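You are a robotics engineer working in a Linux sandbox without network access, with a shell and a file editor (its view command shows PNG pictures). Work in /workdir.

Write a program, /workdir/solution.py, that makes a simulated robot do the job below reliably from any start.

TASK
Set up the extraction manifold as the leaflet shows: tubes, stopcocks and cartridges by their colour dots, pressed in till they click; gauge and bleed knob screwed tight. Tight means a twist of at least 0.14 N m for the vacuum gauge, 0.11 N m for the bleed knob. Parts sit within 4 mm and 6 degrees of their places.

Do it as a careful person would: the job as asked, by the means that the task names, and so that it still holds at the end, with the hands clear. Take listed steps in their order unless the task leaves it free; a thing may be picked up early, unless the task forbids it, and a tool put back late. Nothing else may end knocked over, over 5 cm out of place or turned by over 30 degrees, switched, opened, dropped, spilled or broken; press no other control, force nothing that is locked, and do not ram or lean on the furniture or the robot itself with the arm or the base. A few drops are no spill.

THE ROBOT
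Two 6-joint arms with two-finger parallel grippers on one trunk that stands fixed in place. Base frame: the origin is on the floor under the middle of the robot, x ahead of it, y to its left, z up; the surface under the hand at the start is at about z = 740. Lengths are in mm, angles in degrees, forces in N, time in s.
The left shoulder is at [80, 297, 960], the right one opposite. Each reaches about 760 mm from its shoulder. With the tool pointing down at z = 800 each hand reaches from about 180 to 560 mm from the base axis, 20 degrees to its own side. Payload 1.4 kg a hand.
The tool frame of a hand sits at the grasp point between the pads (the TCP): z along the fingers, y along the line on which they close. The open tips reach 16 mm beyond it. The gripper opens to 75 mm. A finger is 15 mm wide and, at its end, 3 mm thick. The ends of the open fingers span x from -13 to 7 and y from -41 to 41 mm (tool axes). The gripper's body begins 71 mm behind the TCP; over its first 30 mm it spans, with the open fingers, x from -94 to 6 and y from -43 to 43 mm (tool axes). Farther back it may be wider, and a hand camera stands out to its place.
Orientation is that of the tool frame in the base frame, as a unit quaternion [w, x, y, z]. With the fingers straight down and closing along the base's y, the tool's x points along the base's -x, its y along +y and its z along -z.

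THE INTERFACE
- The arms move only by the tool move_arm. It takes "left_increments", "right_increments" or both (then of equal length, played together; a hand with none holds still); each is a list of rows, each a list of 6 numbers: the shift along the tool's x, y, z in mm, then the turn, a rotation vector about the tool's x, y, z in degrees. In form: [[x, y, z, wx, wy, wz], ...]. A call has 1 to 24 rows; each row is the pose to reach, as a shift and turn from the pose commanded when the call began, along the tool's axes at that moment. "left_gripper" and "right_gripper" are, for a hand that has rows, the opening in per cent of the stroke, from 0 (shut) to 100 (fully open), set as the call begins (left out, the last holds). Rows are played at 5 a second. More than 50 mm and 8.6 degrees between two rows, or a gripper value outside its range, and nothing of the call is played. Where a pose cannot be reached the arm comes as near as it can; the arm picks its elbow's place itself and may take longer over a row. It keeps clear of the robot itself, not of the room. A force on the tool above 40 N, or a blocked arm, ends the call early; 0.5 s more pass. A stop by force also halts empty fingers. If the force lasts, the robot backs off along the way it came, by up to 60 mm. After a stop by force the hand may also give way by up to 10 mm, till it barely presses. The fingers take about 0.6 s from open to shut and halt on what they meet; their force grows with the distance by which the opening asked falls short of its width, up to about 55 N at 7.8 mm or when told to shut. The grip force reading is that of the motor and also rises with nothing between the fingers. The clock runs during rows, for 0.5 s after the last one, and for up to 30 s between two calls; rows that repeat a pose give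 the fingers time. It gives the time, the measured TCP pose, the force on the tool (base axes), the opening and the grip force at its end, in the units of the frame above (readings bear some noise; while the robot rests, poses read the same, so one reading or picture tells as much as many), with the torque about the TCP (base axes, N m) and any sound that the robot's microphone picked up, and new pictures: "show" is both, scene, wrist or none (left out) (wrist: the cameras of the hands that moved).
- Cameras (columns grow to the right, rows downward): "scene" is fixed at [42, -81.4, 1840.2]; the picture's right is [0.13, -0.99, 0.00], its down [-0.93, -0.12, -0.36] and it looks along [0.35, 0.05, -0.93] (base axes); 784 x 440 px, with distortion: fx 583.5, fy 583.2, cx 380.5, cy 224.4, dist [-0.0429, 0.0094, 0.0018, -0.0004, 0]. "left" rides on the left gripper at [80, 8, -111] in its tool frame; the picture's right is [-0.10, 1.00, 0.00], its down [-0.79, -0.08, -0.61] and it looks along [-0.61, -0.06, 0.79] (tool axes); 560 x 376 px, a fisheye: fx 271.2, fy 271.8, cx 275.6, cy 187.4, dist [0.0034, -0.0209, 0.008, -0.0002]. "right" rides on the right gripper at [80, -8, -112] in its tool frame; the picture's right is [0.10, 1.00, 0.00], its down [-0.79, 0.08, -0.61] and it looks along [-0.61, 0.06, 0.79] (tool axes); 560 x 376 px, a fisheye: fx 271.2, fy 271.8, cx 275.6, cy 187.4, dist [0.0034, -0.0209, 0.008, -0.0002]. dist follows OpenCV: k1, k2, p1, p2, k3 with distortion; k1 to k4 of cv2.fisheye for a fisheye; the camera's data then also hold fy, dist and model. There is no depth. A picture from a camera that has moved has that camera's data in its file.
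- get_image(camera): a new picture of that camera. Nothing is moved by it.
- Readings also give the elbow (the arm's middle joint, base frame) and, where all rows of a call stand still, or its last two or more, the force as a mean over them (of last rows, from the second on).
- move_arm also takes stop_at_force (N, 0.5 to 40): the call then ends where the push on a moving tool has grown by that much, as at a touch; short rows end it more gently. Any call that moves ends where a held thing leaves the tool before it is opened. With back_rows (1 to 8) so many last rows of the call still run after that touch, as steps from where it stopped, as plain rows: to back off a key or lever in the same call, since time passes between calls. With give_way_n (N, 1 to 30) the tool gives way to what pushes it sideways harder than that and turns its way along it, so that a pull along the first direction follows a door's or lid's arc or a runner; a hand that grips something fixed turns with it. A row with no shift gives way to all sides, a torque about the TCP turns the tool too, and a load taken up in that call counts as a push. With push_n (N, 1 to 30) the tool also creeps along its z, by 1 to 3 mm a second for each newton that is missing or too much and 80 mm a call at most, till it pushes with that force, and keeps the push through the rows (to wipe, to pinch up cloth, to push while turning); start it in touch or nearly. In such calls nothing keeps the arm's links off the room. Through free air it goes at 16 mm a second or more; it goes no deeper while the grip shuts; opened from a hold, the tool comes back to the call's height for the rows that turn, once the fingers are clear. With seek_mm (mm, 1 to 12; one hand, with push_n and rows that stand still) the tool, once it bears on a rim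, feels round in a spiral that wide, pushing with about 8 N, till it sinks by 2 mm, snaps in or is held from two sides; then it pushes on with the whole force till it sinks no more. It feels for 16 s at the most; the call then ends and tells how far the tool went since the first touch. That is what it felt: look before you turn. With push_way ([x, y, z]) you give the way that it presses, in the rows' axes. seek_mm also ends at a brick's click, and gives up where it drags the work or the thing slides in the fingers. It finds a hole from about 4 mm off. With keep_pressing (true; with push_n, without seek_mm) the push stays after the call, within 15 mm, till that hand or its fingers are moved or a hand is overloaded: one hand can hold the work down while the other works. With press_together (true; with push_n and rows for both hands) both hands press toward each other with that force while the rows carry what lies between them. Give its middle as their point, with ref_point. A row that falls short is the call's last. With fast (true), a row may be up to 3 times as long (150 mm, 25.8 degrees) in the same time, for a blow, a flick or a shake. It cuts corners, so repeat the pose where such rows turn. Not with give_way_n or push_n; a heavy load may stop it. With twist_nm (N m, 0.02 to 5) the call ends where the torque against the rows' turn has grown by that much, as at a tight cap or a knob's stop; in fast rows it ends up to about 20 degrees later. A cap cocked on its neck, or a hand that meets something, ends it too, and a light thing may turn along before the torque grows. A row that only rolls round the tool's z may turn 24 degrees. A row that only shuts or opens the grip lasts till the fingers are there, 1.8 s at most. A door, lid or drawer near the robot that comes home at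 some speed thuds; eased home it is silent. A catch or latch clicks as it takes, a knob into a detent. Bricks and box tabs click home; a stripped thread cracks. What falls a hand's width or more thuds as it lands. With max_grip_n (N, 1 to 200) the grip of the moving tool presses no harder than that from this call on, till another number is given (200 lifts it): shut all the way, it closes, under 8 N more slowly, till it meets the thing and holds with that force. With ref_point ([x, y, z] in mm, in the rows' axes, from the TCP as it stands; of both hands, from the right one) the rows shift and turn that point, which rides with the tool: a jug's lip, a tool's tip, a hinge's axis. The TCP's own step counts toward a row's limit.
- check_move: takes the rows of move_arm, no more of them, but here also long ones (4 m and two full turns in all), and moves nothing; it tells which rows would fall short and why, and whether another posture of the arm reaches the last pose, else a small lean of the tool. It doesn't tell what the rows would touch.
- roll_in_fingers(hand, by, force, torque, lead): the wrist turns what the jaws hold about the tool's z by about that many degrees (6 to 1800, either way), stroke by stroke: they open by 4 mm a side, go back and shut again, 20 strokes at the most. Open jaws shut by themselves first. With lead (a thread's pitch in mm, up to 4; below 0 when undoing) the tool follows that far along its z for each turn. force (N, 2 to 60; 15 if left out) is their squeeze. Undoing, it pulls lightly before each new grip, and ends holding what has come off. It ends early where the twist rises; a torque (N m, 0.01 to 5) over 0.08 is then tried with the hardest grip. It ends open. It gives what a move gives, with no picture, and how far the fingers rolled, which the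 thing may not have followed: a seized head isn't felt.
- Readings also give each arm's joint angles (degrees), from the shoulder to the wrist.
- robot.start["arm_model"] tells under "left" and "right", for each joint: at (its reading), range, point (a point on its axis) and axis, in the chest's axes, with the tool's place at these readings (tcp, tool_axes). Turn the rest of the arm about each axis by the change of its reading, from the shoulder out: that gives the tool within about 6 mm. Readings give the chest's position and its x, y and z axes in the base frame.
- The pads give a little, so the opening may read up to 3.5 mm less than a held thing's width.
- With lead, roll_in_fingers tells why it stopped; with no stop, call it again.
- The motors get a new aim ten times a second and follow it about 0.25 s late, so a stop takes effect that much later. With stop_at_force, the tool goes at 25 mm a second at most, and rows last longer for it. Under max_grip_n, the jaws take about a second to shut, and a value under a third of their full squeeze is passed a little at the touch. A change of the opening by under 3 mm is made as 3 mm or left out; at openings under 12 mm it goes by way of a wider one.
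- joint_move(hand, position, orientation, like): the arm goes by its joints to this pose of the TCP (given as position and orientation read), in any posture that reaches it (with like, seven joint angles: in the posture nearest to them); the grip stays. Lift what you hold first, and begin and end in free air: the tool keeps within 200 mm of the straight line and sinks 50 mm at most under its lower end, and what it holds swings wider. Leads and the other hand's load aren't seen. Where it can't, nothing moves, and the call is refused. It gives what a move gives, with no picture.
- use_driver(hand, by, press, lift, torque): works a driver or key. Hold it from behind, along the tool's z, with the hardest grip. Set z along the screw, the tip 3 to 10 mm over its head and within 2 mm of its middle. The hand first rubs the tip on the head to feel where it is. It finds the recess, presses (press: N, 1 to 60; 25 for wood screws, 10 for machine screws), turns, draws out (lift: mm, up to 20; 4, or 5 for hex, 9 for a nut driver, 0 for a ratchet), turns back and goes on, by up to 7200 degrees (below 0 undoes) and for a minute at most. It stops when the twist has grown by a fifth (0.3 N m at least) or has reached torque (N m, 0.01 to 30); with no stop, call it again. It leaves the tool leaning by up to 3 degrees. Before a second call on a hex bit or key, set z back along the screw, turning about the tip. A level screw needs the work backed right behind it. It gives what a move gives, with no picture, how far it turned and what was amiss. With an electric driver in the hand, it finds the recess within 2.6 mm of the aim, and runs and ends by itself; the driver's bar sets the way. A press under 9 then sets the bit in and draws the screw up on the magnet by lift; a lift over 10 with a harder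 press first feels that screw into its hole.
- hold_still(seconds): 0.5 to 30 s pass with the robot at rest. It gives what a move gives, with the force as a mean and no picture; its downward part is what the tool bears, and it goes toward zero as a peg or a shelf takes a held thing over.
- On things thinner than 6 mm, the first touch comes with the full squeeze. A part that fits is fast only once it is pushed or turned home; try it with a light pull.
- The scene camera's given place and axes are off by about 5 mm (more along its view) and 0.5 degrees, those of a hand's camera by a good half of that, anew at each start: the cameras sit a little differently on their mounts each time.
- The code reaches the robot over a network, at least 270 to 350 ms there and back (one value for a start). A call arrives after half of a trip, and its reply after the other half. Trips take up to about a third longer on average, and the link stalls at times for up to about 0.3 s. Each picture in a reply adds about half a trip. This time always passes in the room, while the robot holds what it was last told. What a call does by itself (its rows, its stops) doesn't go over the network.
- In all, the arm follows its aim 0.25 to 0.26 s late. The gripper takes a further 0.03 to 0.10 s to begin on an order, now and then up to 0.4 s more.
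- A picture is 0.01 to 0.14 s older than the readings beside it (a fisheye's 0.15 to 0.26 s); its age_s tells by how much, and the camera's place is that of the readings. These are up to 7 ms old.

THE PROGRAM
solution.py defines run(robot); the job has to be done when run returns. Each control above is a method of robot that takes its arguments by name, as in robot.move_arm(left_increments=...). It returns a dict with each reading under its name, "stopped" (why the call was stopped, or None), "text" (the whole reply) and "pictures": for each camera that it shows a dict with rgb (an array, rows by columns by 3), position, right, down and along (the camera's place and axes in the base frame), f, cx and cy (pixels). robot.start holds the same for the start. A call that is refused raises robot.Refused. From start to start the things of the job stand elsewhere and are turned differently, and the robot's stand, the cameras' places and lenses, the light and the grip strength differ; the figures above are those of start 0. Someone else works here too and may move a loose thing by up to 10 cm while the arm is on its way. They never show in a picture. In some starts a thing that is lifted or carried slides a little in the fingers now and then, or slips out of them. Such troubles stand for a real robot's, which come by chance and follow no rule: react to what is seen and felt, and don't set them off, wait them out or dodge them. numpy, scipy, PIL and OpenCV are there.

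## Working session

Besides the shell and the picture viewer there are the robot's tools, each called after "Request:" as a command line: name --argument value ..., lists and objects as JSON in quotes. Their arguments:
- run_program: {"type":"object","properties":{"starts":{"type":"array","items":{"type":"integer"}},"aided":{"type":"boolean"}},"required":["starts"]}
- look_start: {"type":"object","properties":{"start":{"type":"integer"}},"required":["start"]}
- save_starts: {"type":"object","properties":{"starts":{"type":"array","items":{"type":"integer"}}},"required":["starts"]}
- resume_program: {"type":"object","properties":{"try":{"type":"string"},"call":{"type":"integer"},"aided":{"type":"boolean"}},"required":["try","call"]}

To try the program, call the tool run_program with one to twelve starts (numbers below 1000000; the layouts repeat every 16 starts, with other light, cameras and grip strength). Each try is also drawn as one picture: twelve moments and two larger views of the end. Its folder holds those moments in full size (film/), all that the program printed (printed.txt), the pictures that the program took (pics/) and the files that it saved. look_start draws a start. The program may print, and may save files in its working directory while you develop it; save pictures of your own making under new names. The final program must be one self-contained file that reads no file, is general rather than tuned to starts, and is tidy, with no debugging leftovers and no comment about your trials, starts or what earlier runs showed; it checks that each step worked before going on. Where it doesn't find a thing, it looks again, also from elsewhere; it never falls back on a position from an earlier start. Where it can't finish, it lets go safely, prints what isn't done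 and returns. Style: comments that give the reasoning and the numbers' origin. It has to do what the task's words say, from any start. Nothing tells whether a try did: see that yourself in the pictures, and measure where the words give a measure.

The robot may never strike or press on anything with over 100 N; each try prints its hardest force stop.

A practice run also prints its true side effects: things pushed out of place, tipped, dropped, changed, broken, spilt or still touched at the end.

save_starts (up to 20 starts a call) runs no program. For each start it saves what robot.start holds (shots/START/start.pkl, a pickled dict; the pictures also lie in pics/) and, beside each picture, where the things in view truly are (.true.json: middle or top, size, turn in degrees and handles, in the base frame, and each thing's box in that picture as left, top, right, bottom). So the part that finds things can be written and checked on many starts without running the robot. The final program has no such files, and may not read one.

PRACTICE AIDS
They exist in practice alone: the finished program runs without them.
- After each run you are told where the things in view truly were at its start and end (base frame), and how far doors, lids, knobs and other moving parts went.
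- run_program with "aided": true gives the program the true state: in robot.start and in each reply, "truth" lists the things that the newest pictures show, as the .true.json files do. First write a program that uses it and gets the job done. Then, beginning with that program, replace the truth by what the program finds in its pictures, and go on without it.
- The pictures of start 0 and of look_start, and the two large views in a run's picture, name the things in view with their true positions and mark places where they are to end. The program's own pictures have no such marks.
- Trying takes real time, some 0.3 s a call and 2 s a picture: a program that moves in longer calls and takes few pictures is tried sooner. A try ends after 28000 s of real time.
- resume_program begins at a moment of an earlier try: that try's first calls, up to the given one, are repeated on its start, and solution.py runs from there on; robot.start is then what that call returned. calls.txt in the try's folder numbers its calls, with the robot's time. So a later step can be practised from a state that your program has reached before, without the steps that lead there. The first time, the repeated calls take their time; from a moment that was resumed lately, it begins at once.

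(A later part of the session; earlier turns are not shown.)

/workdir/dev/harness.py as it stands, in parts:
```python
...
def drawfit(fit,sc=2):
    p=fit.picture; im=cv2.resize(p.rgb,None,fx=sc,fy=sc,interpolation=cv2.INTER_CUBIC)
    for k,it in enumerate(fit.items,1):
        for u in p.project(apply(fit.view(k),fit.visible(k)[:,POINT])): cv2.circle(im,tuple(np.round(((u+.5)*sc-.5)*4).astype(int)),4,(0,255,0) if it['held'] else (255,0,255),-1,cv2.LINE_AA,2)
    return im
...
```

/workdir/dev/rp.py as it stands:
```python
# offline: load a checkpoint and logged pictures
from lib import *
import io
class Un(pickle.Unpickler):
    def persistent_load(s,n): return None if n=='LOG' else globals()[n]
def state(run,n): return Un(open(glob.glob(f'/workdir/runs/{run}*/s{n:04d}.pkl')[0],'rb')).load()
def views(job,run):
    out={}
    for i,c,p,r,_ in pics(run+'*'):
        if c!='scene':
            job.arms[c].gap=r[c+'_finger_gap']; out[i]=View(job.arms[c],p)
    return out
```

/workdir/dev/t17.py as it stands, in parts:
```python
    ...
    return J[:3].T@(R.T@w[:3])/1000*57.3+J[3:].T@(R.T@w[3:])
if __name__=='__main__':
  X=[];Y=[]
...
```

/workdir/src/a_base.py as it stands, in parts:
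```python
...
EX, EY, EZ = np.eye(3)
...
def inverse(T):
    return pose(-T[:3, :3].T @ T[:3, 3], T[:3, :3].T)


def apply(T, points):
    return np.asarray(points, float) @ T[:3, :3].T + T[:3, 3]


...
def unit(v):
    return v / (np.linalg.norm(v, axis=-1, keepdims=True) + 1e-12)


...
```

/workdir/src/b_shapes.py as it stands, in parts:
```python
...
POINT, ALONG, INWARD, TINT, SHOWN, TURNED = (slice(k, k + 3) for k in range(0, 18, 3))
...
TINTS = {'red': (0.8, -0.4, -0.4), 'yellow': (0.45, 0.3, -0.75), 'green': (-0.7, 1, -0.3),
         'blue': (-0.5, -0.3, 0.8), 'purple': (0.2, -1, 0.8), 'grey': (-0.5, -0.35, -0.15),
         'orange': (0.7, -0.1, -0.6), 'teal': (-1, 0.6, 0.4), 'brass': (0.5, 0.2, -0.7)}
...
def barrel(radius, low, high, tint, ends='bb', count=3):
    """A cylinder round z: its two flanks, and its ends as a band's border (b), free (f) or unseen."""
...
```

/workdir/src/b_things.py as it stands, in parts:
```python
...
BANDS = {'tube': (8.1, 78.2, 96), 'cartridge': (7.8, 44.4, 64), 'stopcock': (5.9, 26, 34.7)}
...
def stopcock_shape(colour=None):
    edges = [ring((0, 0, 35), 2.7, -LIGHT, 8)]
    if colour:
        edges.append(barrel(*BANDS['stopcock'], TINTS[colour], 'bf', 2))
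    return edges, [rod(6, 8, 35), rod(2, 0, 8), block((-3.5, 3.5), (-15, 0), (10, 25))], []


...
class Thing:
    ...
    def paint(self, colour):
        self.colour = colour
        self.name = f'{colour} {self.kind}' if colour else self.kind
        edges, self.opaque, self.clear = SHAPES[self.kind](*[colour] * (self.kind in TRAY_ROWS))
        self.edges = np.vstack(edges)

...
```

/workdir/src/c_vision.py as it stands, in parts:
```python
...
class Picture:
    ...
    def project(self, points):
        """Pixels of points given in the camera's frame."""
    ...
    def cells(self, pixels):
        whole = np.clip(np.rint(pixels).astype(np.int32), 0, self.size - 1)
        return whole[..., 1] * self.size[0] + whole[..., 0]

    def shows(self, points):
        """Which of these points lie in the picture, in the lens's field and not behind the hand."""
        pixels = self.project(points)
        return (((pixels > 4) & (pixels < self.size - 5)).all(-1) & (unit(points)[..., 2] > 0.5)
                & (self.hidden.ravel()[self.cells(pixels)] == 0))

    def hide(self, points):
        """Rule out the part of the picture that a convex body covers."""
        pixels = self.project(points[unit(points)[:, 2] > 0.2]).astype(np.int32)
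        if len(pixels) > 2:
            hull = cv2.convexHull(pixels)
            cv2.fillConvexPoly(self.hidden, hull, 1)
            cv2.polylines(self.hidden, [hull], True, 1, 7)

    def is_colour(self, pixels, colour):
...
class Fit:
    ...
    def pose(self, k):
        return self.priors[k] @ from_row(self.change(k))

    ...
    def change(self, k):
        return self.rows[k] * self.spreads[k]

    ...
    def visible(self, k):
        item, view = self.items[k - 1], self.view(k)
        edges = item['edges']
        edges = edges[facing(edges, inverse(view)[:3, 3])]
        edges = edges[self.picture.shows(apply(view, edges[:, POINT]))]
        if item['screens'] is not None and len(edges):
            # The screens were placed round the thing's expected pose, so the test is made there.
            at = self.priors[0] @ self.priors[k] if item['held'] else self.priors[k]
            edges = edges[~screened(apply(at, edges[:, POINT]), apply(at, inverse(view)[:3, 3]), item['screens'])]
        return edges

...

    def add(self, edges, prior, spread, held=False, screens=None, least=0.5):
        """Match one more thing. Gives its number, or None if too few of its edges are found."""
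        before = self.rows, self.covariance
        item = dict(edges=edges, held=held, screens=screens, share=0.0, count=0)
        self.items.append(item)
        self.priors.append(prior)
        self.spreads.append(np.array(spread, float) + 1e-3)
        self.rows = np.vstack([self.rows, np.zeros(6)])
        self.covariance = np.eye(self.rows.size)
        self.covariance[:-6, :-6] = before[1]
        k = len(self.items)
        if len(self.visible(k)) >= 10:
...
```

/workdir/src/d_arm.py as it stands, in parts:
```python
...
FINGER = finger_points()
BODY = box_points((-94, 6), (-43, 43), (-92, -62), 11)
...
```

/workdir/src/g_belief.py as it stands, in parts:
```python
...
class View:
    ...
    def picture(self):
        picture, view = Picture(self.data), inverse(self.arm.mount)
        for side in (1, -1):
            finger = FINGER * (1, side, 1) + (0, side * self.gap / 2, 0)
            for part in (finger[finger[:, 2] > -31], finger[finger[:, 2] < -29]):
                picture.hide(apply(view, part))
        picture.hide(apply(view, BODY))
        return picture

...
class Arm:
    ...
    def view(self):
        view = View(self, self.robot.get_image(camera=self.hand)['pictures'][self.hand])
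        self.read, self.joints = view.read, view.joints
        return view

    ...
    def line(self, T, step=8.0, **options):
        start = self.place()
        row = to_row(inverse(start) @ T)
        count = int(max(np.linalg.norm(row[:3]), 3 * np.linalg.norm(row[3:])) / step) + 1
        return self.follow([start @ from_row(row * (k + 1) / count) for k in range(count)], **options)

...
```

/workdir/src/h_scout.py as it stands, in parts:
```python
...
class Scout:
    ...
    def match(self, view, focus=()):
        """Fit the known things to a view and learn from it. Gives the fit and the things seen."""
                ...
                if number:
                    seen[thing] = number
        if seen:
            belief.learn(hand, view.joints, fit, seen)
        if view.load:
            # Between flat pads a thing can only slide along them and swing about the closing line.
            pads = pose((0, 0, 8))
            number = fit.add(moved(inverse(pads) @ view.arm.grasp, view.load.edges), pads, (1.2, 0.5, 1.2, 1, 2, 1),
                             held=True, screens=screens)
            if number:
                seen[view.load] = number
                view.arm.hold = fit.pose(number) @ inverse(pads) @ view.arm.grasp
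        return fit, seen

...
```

View /workdir/v/a.png

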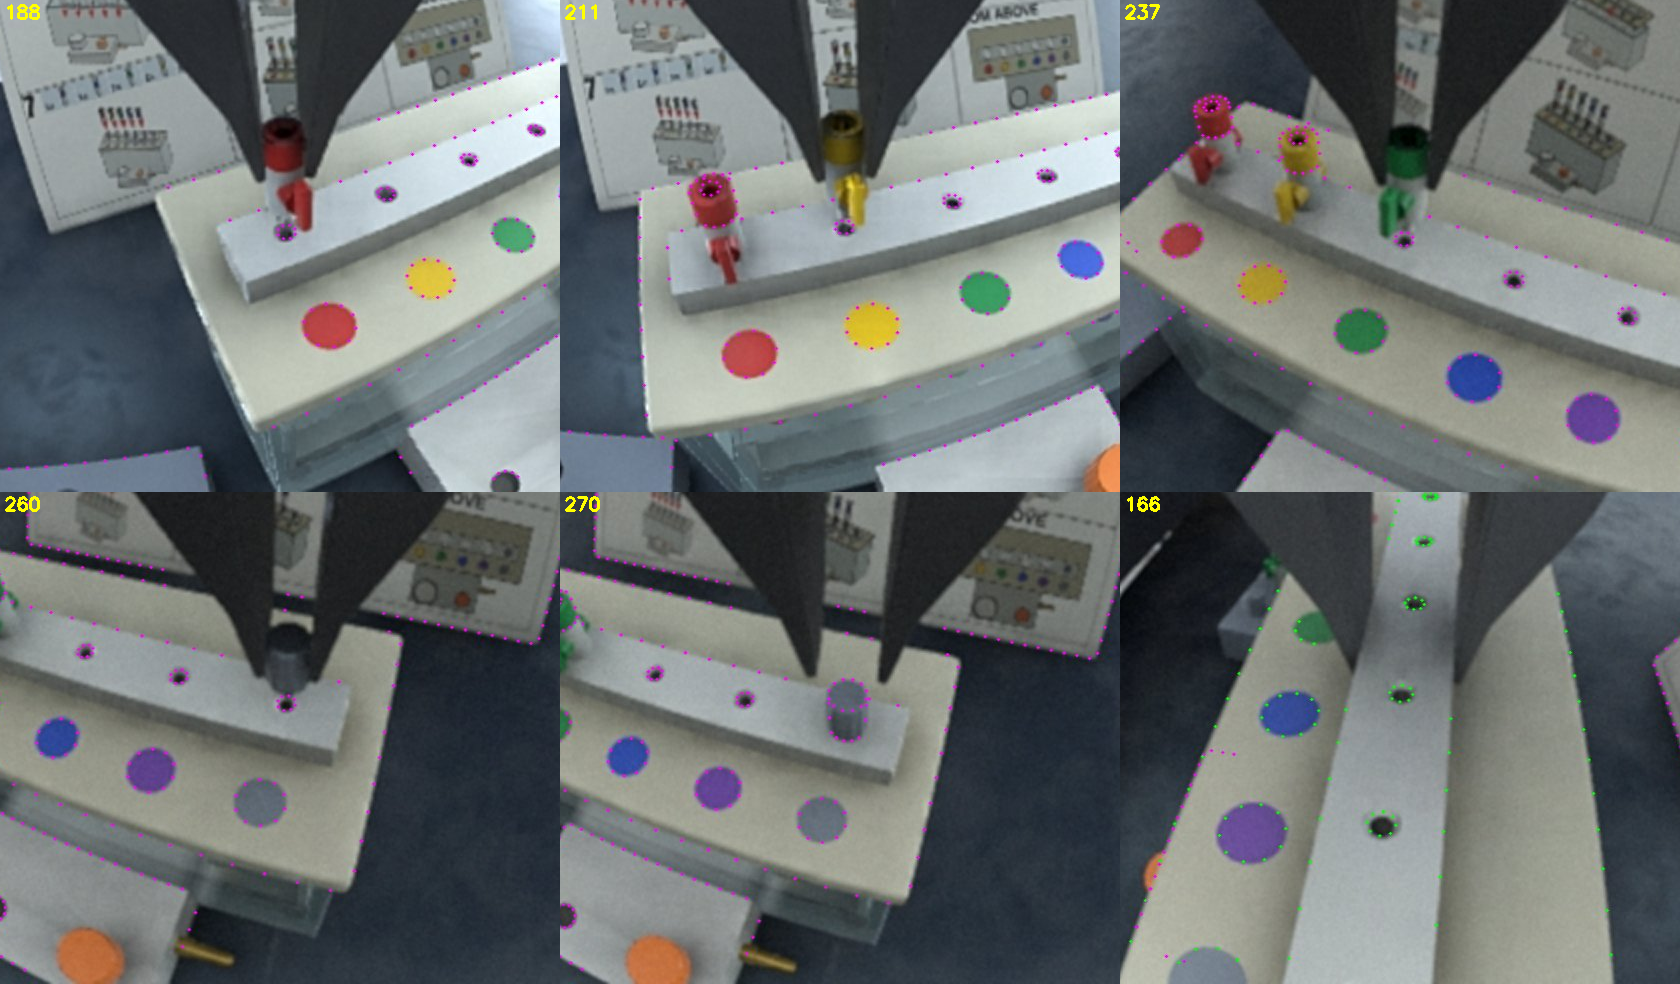

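```bash
cd /workdir && python - <<'E'
def sub(f,a,b,n=1):
    s=open(f).read(); assert s.count(a)>=1,(f,a); open(f,'w').write(s.replace(a,b,n))
sub('src/c_vision.py','''    def shows(self, points):
        """Which of these points lie in the picture, in the lens's field and not behind the hand."""
        pixels = self.project(points)
        return (((pixels > 4) & (pixels < self.size - 5)).all(-1) & (unit(points)[..., 2] > 0.5)
                & (self.hidden.ravel()[self.cells(pixels)] == 0))

    def hide(self, points):
        """Rule out the part of the picture that a convex body covers."""
        pixels = self.project(points[unit(points)[:, 2] > 0.2]).astype(np.int32)
        if len(pixels) > 2:
            hull = cv2.convexHull(pixels)
            cv2.fillConvexPoly(self.hidden, hull, 1)
            cv2.polylines(self.hidden, [hull], True, 1, 7)
''','''    def shows(self, points, between=False):
        """Which of these points lie in the picture, in the lens's field and not behind the hand."""
        pixels = self.project(points)
        return (((pixels > 4) & (pixels < self.size - 5)).all(-1) & (unit(points)[..., 2] > 0.5)
                & (self.hidden.ravel()[self.cells(pixels)] <= between))

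    def hide(self, points, front=False):
        """Rule out what a convex body covers; only a front part hides what is between the pads."""
        pixels = np.rint(self.project(points[unit(points)[:, 2] > 0.2])).astype(np.int32)
        if len(pixels) > 2:
            hull = cv2.convexHull(pixels)
            cv2.fillConvexPoly(self.hidden, hull, 1 + front)
            cv2.polylines(self.hidden, [hull], True, 1 + front, 1 if front else 7)
''')
sub('src/c_vision.py','''        edges = edges[self.picture.shows(apply(view, edges[:, POINT]))]
''','''        between = np.abs(apply(self.pose(k), edges[:, POINT])[:, 1]) < item['gap'] / 2 + 1.5
        edges = edges[self.picture.shows(apply(view, edges[:, POINT]), between & item['held'])]
''')
sub('src/c_vision.py','def add(self, edges, prior, spread, held=False, screens=None, least=0.5):','def add(self, edges, prior, spread, held=False, screens=None, least=0.5, gap=0.0):')
sub('src/c_vision.py','item = dict(edges=edges, held=held,','item = dict(edges=edges, held=held, gap=gap,')
sub('src/g_belief.py','''        for side in (1, -1):
            finger = FINGER * (1, side, 1) + (0, side * self.gap / 2, 0)
            for part in (finger[finger[:, 2] > -31], finger[finger[:, 2] < -29]):
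                picture.hide(apply(view, part))
        picture.hide(apply(view, BODY))
''','''        for front, side in itertools.product((False, True), (1, -1)):
            finger = (FINGER + (0, self.gap / 2, 0))[(FINGER[:, 0] > 7) | (not front)] * (1, side, 1)
            for part in (finger[finger[:, 2] > -31], finger[finger[:, 2] < -29]):
                picture.hide(apply(view, part), front)
        picture.hide(apply(view, BODY), True)
''')
sub('src/h_scout.py','held=True, screens=screens)','held=True, screens=screens, gap=view.gap)')
sub('src/b_things.py','''        edges.append(barrel(*BANDS['stopcock'], TINTS[colour], 'bf', 2))
''','''        tint, faces = TINTS[colour], dict(step=4, shown=-EY, least=-0.3)
        edges += [barrel(*BANDS['stopcock'], tint, 'bf', 2), line((0, -15, 10), (0, -10, 10), EZ, tint, 4, least=-1)]
        edges += [line((x, y, 11), (x, y, 24), -x * EX, tint, **faces) for x, y in ((-1.5, -14), (1.5, -14))]
''')
E
cd dev; cat > t19.py <<'E'
from rp import *
def held(run,n,sc=6,box=(250,300,105,175)):
    job=state(run,n); w=job.world
    for t in w.things: t.paint(t.colour)
    V=views(job,run); v=V[n]; v.load,v.hold=v.arm.load,v.arm.hold
    fit,seen=job.match(v); print(n,fit.last['count'],round(fit.last['share'],2),fit.change(seen[v.load]).round(1) if v.load in seen else None)
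    im=drawfit(fit,sc); c=(fit.picture.project(apply(inverse(v.arm.mount),(0,0,12)))*sc).astype(int)
    return np.ascontiguousarray(im[max(0,c[1]-55*sc):c[1]+45*sc,c[0]-28*sc:c[0]+28*sc][::-1,::-1,::-1])
if __name__=='__main__':
    ims=[held(*(lambda r,n:(r,int(n)))(*a.split(':'))) for a in sys.argv[1:]]
    h=min(i.shape[0] for i in ims); cv2.imwrite('/workdir/v/a.png',np.hstack([i[:h] for i in ims]))
E
sed -i '1a import sys' t19.py; cat tl.py | head -30; python t19.py 019:192 019:215 019:241 019:264 017:76
```

```text
import pickle, glob, sys, os
from kin import *
np.set_printoptions(precision=2,suppress=True,linewidth=200)
def rundir(n):
    return sorted(glob.glob(f'/workdir/runs/{int(n):03d}_*'))[0]
def load(n):
    out=[]
    with open(rundir(n)+'/log.pkl','rb') as f:
        while True:
            try: out.append(pickle.load(f))
            except Exception: break
    return out
def pics(n):
    """list of (call, cam, pic, last readings, truth)"""
    res=[]; last=None
    for i,name,kw,o in load(n):
        if name=='note' or not isinstance(o,dict): continue
        if 'left_position' in o: last=o
        for c,p in o.get('pictures',{}).items():
            p=dict(p); p['rgb']=cv2.imdecode(np.frombuffer(p['rgb'],np.uint8),1)
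            res.append((i,c,p,last,o.get('truth')))
    return res
def montage(ims,cols,fn,scale=1,rot=False,labels=None):
    out=[]
    for k,im in enumerate(ims):
        im=np.ascontiguousarray(im[::-1,::-1] if rot else im)
        if im.ndim==2: im=np.dstack([im]*3)
        if scale!=1: im=cv2.resize(im,None,fx=scale,fy=scale,interpolation=cv2.INTER_CUBIC if scale>1 else cv2.INTER_AREA)
        im=im.copy()
        if labels: cv2.putText(im,str(labels[k]),(4,16),0,0.55,(255,255,0),2)
192 19 0.7 [ 0.3  0.2  0.6 -0.3 -0.3  0.3]
215 12 0.46 None
241 10 0.37 None
264 5 0.29 None
76 18 0.9 [ 0.   0.2  0.4 -0.  -0.1  0. ]
```

View /workdir/v/a.png

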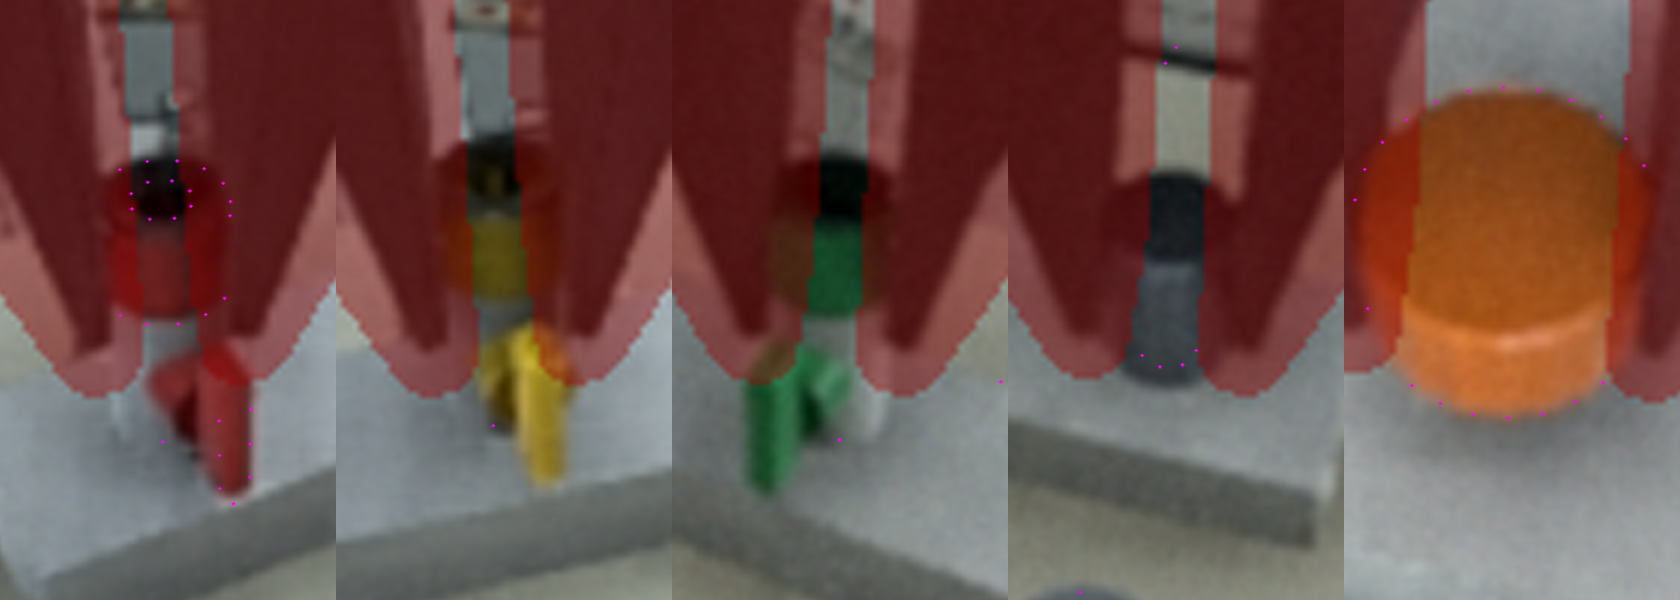

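```bash
cd /workdir; ls; wc -l src/*.py; cat src/a_base.py src/b_shapes.py src/b_things.py
```

```text
dev
pics
runs
shots
solution.py
src
start0
v
   96 src/a_base.py
  119 src/b_shapes.py
  147 src/b_things.py
  299 src/c_vision.py
  122 src/d_arm.py
   40 src/e_world.py
  220 src/f_plan.py
  189 src/g_belief.py
  229 src/h_scout.py
   48 src/i_hands.py
 1509 total
"""Sets up the extraction manifold with two arms.

Every thing has a model: edges that the cameras match, and solids that the hands keep clear of.
A hand's picture gives the true place of that hand among the things, so each grip and each
insertion is aimed from a picture taken just before it. Lengths are in mm, angles in degrees.
"""
import itertools

import cv2
import numpy as np
from scipy.optimize import linear_sum_assignment
from scipy.sparse.csgraph import dijkstra
from scipy.spatial.transform import Rotation

BENCH = 740.0
HANDS = ('left', 'right')
EX, EY, EZ = np.eye(3)


class Trouble(Exception):
    """A step that did not work out."""


# ---------------------------------------------------------------- poses

def turn(axis, angle):
    """Rotation matrix about the axis 0, 1 or 2."""
    c, s = np.cos(np.radians(angle)), np.sin(np.radians(angle))
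    i, j = (axis + 1) % 3, (axis + 2) % 3
    matrix = np.eye(3)
    matrix[i, i] = matrix[j, j] = c
    matrix[i, j], matrix[j, i] = -s, s
    return matrix


def pose(place=(0, 0, 0), axes=None):
    matrix = np.eye(4)
    matrix[:3, 3] = place
    if axes is not None:
        matrix[:3, :3] = axes
    return matrix


def spun(axis, angle, place=(0, 0, 0)):
    return pose(place, turn(axis, angle))


def inverse(T):
    return pose(-T[:3, :3].T @ T[:3, 3], T[:3, :3].T)


def apply(T, points):
    return np.asarray(points, float) @ T[:3, :3].T + T[:3, 3]


def from_row(row):
    """Pose of a shift and a rotation vector, as in a row of move_arm."""
    return pose(row[:3], Rotation.from_rotvec(row[3:], degrees=True).as_matrix())


def to_row(T):
    return np.r_[T[:3, 3], Rotation.from_matrix(T[:3, :3]).as_rotvec(degrees=True)]


def nudged(T, row):
    """A pose shifted, and turned about its own origin, by a row in the base's axes."""
    return pose(T[:3, 3] + row[:3], from_row(row)[:3, :3] @ T[:3, :3])


def apart(A, B):
    """Distance and angle between two poses."""
    row = to_row(inverse(A) @ B)
    return np.linalg.norm(row[:3]), np.linalg.norm(row[3:])


def unit(v):
    return v / (np.linalg.norm(v, axis=-1, keepdims=True) + 1e-12)


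def heading(v):
    return np.degrees(np.arctan2(v[1], v[0]))


def angle_between(a, b):
    return np.degrees(np.arccos(np.clip(unit(a) @ unit(b), -1, 1)))


def raised(T, height):
    return pose((0, 0, height)) @ T


def tool_pose(place, azimuth, lean):
    """Fingers down, closing level, their tips swung forward by lean toward the azimuth."""
    return pose(place, turn(2, azimuth) @ turn(1, 180 - lean))


# ---------------------------------------------------------------- edges and solids

# An edge sample: its point, its direction, the way to its inner side, the change of colour on
# stepping inside, a face that must look at the camera, one that must not, how squarely the first
# must, and whether the change may as well be the other way (shiny metal, unknown background).
POINT, ALONG, INWARD, TINT, SHOWN, TURNED = (slice(k, k + 3) for k in range(0, 18, 3))
LEAST, EITHER = 18, 19
NONE = np.zeros(3)
LIGHT = np.ones(3) / 3
# Apart from LIGHT the tints sum to nothing, so they don't care how bright the background is.
TINTS = {'red': (0.8, -0.4, -0.4), 'yellow': (0.45, 0.3, -0.75), 'green': (-0.7, 1, -0.3),
         'blue': (-0.5, -0.3, 0.8), 'purple': (0.2, -1, 0.8), 'grey': (-0.5, -0.35, -0.15),
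         'orange': (0.7, -0.1, -0.6), 'teal': (-1, 0.6, 0.4), 'brass': (0.5, 0.2, -0.7)}


def samples(points, along, inward, tint, shown=EZ, turned=NONE, least=0.15):
    columns = [np.broadcast_to(np.array(v, float), np.shape(points))
               for v in (points, along, inward, tint, shown, turned)]
    return np.column_stack(columns + [np.full(len(points), least), np.zeros(len(points))])


def line(start, end, inward, tint, step=10, **faces):
    start, end = np.array(start, float), np.array(end, float)
    count = max(2, round(np.linalg.norm(end - start) / step))
    points = start + (end - start) * ((np.arange(count) + 0.5) / count)[:, None]
    return samples(points, unit(end - start), inward, tint, **faces)


def spokes(count, phase=0.0):
    angles = (np.arange(count) + phase) * 2 * np.pi / count
    return np.column_stack([np.cos(angles), np.sin(angles), 0 * angles])


def ring(centre, radius, tint, count=12, shown=EZ):
    """The outline of a flat dot or hole."""
    out = spokes(count)
    return samples(centre + radius * out, np.cross(EZ, out), -out, tint, shown)


def frame(x, y, z, tint, centre=(0, 0), skyline=True, step=10):
    """The outline of a level rectangle; as a skyline, only where no side face shows beside it."""
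    half, centre = np.array([x, y, 0.0]), np.array([*centre, z], float)
    return np.vstack([line(centre + half * (out - side), centre + half * (out + side), -out, tint, step,
                           turned=out * skyline) for out, side in ((EX, EY), (-EX, EY), (EY, EX), (-EY, EX))])


def skirt(x, y, z, tint, centre=(0, 0), sides=(EX, -EX, EY, -EY)):
    """The lower edges of a box's side faces."""
    half, centre = np.array([x, y, 0.0]), np.array([*centre, z], float)
    return np.vstack([line(centre + half * (out - np.cross(EZ, out)), centre + half * (out + np.cross(EZ, out)),
                           EZ, tint, shown=out) for out in sides])


def barrel(radius, low, high, tint, ends='bb', count=3):
    """A cylinder round z: its two flanks, and its ends as a band's border (b), free (f) or unseen."""
    out, edges = spokes(20), []
    for z, way in itertools.product(low + (high - low) * (np.arange(count) + 0.5) / count, (0.5, -0.5)):
        edges.append(samples(radius * out + z * EZ, EZ, -out, tint, spokes(20, way), spokes(20, -way), 0))
    out = spokes(14 if radius < 9 else 26)
    for z, way, end in ((low, -EZ, ends[0]), (high, EZ, ends[1])):
        rim = radius * out + z * EZ, np.cross(EZ, out)
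        if end in 'bf':
            edges.append(samples(*rim, -way, tint, out, way * (end == 'f'), 0.2))
        if end == 'f':
            edges.append(samples(*rim, -out, tint, way, out, 0))
    return np.vstack(edges)


def either(edges):
    edges[:, EITHER] = 1
    return edges


def moved(T, edges):
    edges = edges.copy()
    for part in (POINT, ALONG, INWARD, SHOWN, TURNED):
        edges[:, part] = edges[:, part] @ T[:3, :3].T
    edges[:, POINT] += T[:3, 3]
    return edges


def block(x, y, z, rounded=0.0):
    """A solid from its three ranges: its pose, half sizes and the radius of its upright edges."""
    ranges = np.array([x, y, z], float)
    return pose(ranges.mean(1)), np.ptp(ranges, axis=1) / 2, rounded


def rod(radius, low, high, x=0.0, y=0.0):
    return block((x - radius, x + radius), (y - radius, y + radius), (low, high), radius)


class Solids:
    """A set of placed solids that tells how far points are from it."""

    def __init__(self, solids):
        self.poses = np.array([s[0] for s in solids]).reshape(-1, 4, 4)
        self.halves = np.array([s[1] for s in solids]).reshape(-1, 3)
        self.rounds = np.array([s[2] for s in solids])
        extent = np.einsum('mij,mj->mi', np.abs(self.poses[:, :3, :3]), self.halves)
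        self.low, self.high = self.poses[:, :3, 3] - extent, self.poses[:, :3, 3] + extent

    def distance(self, points, within):
        """Distance of each point, below 0 inside; exact only up to `within`."""
        result = np.full(len(points), float(within))
        near = ((self.low < points.max(0) + within) & (self.high > points.min(0) - within)).all(1)
        for m in np.flatnonzero(near):
            close = np.flatnonzero(((points > self.low[m] - within) & (points < self.high[m] + within)).all(1))
            if len(close):
                over = np.abs((points[close] - self.poses[m, :3, 3]) @ self.poses[m, :3, :3]) - self.halves[m]
                a, b = over[:, 0] + self.rounds[m], over[:, 1] + self.rounds[m]
                a, b = outside(a, b) - self.rounds[m], over[:, 2]
                result[close] = np.minimum(result[close], outside(a, b))
        return result


def outside(a, b):
    return np.hypot(np.maximum(a, 0), np.maximum(b, 0)) + np.minimum(np.maximum(a, b), 0)


# ---------------------------------------------------------------- the kit

# Frames: x runs from the red dot to the grey one, dots and levers face -y, z = 0 is the foot.
# The sizes were measured on the kit with the cameras.
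COLOURS = ('red', 'yellow', 'green', 'blue', 'purple')
PORTS = dict(zip(COLOURS + ('grey',), 36 * (np.arange(6) - 2.5)))
TANK_FLOOR, TANK_RIM, BLOCK_TOP, RACK_TOP, LID_UNDER, LID_TOP, TRAY_TOP = 10, 122, 32, 60, 20, 42, 30
VALVE_HOLES = {'gauge': (-32, -93.3), 'knob': (32, -93.3)}
# Rows of the tray: their y, the height of a part's foot in them, and the radius of their holes.
TRAY_ROWS = {'tube': (48, 4, 8.8), 'cartridge': (0, 4, 8.8), 'stopcock': (-48, 22, 2.6)}
TRAY_X = 42 * (np.arange(6) - 2.5)
# The coloured band of a part: its radius, and the heights between which it lies.
BANDS = {'tube': (8.1, 78.2, 96), 'cartridge': (7.8, 44.4, 64), 'stopcock': (5.9, 26, 34.7)}


def tank_shape():
    teal, centre = np.array(TINTS['teal']), (0, -79.7)
    edges = [frame(118.3, 45.2, TANK_RIM, teal, skyline=False), frame(111, 38, TANK_RIM, -teal, skyline=False),
             frame(56.3, 34.6, BLOCK_TOP, LIGHT, centre, step=7), skirt(56.3, 34.6, 1, LIGHT, centre, (EX, -EX, -EY)),
             ring((*VALVE_HOLES['gauge'], BLOCK_TOP), 6.5, -LIGHT), ring((*VALVE_HOLES['knob'], BLOCK_TOP), 4, -LIGHT)]
    glass = [block((-118.3, 118.3), y, (0, TANK_RIM)) for y in ((-45.2, -38), (38, 45.2))]
    glass += [block(x, (-45.2, 45.2), (0, TANK_RIM)) for x in ((-118.3, -111), (111, 118.3))]
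    solids = [block((-56.3, 56.3), (-114.3, -45), (0, BLOCK_TOP)), block((56, 86), (-85, -74), (10, 22))]
    return edges, solids, glass


def rack_shape():
    edges = [frame(109, 36.3, RACK_TOP, LIGHT), skirt(109, 36.3, 0, LIGHT, sides=(EX, -EX))]
    for colour, x in PORTS.items():
        edges += [ring((x, -24.2, RACK_TOP), 6.7, TINTS[colour], 10), ring((x, 0, RACK_TOP), 8.5, -LIGHT, 10)]
    return edges, [block((-109, 109), (-36, 36), (0, RACK_TOP)), block((-3, 3), (-15, 15), (RACK_TOP, 108))], []


def lid_shape():
    edges = [frame(122, 48, 30, LIGHT), skirt(122, 48, LID_UNDER, LIGHT), frame(109, 12.2, LID_TOP, (-0.6, -0.6, 1.3))]
    for colour, x in PORTS.items():
        edges += [ring((x, -29.2, 30), 7.6, TINTS[colour], 10), ring((x, 0, LID_TOP), 2.8, -LIGHT, 8)]
    solids = [block((-122, 122), (-48, 48), (LID_UNDER, 30)), block((-109, 109), (-12, 12), (30, LID_TOP))]
    return edges, solids, [block((-109, 109), (-36, 36), (0, LID_UNDER))]


def tray_shape():
    return [frame(128, 70, TRAY_TOP, LIGHT, skyline=False)], [block((-128, 128), (-70, 70), (0, TRAY_TOP))], []


def stand_shape():
    edges = [frame(65, 28, 15, LIGHT, skyline=False, step=7), ring((-32, 0, 15), 7, -LIGHT), ring((32, 0, 15), 4.4, -LIGHT)]
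    return edges, [block((-65, 65), (-28, 28), (0, 15))], []


def leaflet_shape():
    sheet = spun(0, 60, (0, 0, 3))
    edges = [line((-211, 0, 0), (211, 0, 0), EY, LIGHT)]
    edges += [line((x, 0, 0), (x, 150, 0), -np.sign(x) * EX, LIGHT) for x in (-211, 211)]
    board = block((-211, 211), (0, 350), (-30, 0))
    return [moved(sheet, np.vstack(edges))], [(sheet @ board[0], *board[1:]), block((-211, 211), (0, 160), (0, 6))], []


def tube_shape(colour=None):
    edges = [barrel(8.1, 40, 100, LIGHT, '-f'), barrel(8.1, 8, 40, LIGHT, '--')]
    if colour:
        edges.append(barrel(*BANDS['tube'], TINTS[colour]))
    return edges, [], [rod(8, 0, 100)]


def cartridge_shape(colour=None):
    edges = [barrel(10.5, 72.5, 74, LIGHT, '-f', 1), barrel(7.7, 11, 44, LIGHT, '--', 5), barrel(2, 0, 8, LIGHT, 'f-', 2)]
    if colour:
        edges.append(barrel(*BANDS['cartridge'], TINTS[colour]))
    return edges, [rod(7.8, 9, 73), rod(10.5, 72.5, 74), rod(2, 0, 9)], []


def stopcock_shape(colour=None):
    edges = [ring((0, 0, 35), 2.7, -LIGHT, 8)]
    if colour:
        tint, faces = TINTS[colour], dict(step=4, shown=-EY, least=-0.3)
        edges += [barrel(*BANDS['stopcock'], tint, 'bf', 2), line((0, -15, 10), (0, -10, 10), EZ, tint, 4, least=-1)]
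        edges += [line((x, y, 11), (x, y, 24), -x * EX, tint, **faces) for x, y in ((-1.5, -14), (1.5, -14))]
    return edges, [rod(6, 8, 35), rod(2, 0, 8), block((-3.5, 3.5), (-15, 0), (10, 25))], []


def plug_shape():
    return [ring((0, 0, 26), 5.7, LIGHT), barrel(5.7, 8, 25, -LIGHT, 'b-', 2)], [rod(5.7, 8, 26), rod(2, 0, 8)], []


def gauge_shape():
    edges = [ring((0, 0, 39.6), 20.7, LIGHT, 28), either(barrel(21, 18, 39.6, LIGHT, 'ff')),
             barrel(6, 0, 10, TINTS['brass'], 'f-', 2), barrel(8, 10, 18, TINTS['brass'], '-b', 2)]
    return edges, [rod(21, 18, 40), rod(9, 10, 18), rod(6, 0, 10)], []


def knob_shape():
    edges = [barrel(13, 14, 28, TINTS['orange'], 'ff'), barrel(3.8, 0, 6, TINTS['brass'], 'f-', 1),
             ring((0, 0, 13.5), 6, (-1, 0.7, 0.3), 14, -EZ)]
    return edges, [rod(13, 14, 28), rod(3.6, 0, 14)], []


SHAPES = dict(tank=tank_shape, rack=rack_shape, lid=lid_shape, tray=tray_shape, stand=stand_shape,
              leaflet=leaflet_shape, tube=tube_shape, cartridge=cartridge_shape, stopcock=stopcock_shape,
              plug=plug_shape, gauge=gauge_shape, knob=knob_shape)


def on_side(radius, middle, slant=0.0):
    return spun(1, 90 - slant, (0, 0, radius)) @ pose((0, 0, -middle))


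# The ways in which a thing can rest on the bench; those not named only stand.
RESTS = {'gauge': [pose(), on_side(21, 29), spun(1, 180, (0, 0, 40))],
         'knob': [pose(), on_side(13, 21), spun(1, 180, (0, 0, 28))],
         'cartridge': [on_side(9.1, 41, 2.5)], 'tube': [on_side(8, 50)],
         'stopcock': [on_side(6, 21) @ spun(2, roll) for roll in (-15, -90, -165)], 'plug': [on_side(5.7, 17)]}


class Thing:
    """A part of the kit and what is known of it."""

    def __init__(self, kind, colour=None):
        self.kind = kind
        self.pose = None
        self.seat = None
        self.holder = None
        self.done = False
        self.paint(colour)

    def paint(self, colour):
        self.colour = colour
        self.name = f'{colour} {self.kind}' if colour else self.kind
        edges, self.opaque, self.clear = SHAPES[self.kind](*[colour] * (self.kind in TRAY_ROWS))
        self.edges = np.vstack(edges)

    def solids(self, at=None, clear=True):
        at = self.pose if at is None else at
        return [(at @ T, half, rounded) for T, half, rounded in self.opaque + self.clear * clear]

    def marks(self):
        """Points of the thing by whose colour it can be picked out of a picture."""
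        if self.kind in ('rack', 'lid'):
            y, z = (-24.2, RACK_TOP) if self.kind == 'rack' else (-29.2, 30)
            return [((PORTS[colour], y, z), colour) for colour in ('red', 'green', 'purple')]
        if self.kind in BANDS:
            return [((0, 0, np.mean(BANDS[self.kind][1:])), self.colour)]
        return dict(tank=[((0, -41.6, TANK_RIM), 'teal'), ((0, 41.6, TANK_RIM), 'teal')],
                    tray=[((105, 20, TRAY_TOP), 'pale')], stand=[((0, 0, 15), 'pale')],
                    leaflet=[((0, 5, 12), 'pale')], plug=[((0, 0, 17), 'pale')],
                    gauge=[((0, 0, 39), 'pale'), ((0, 0, 8), 'yellow')], knob=[((0, 0, 21), 'orange')])[self.kind]
```

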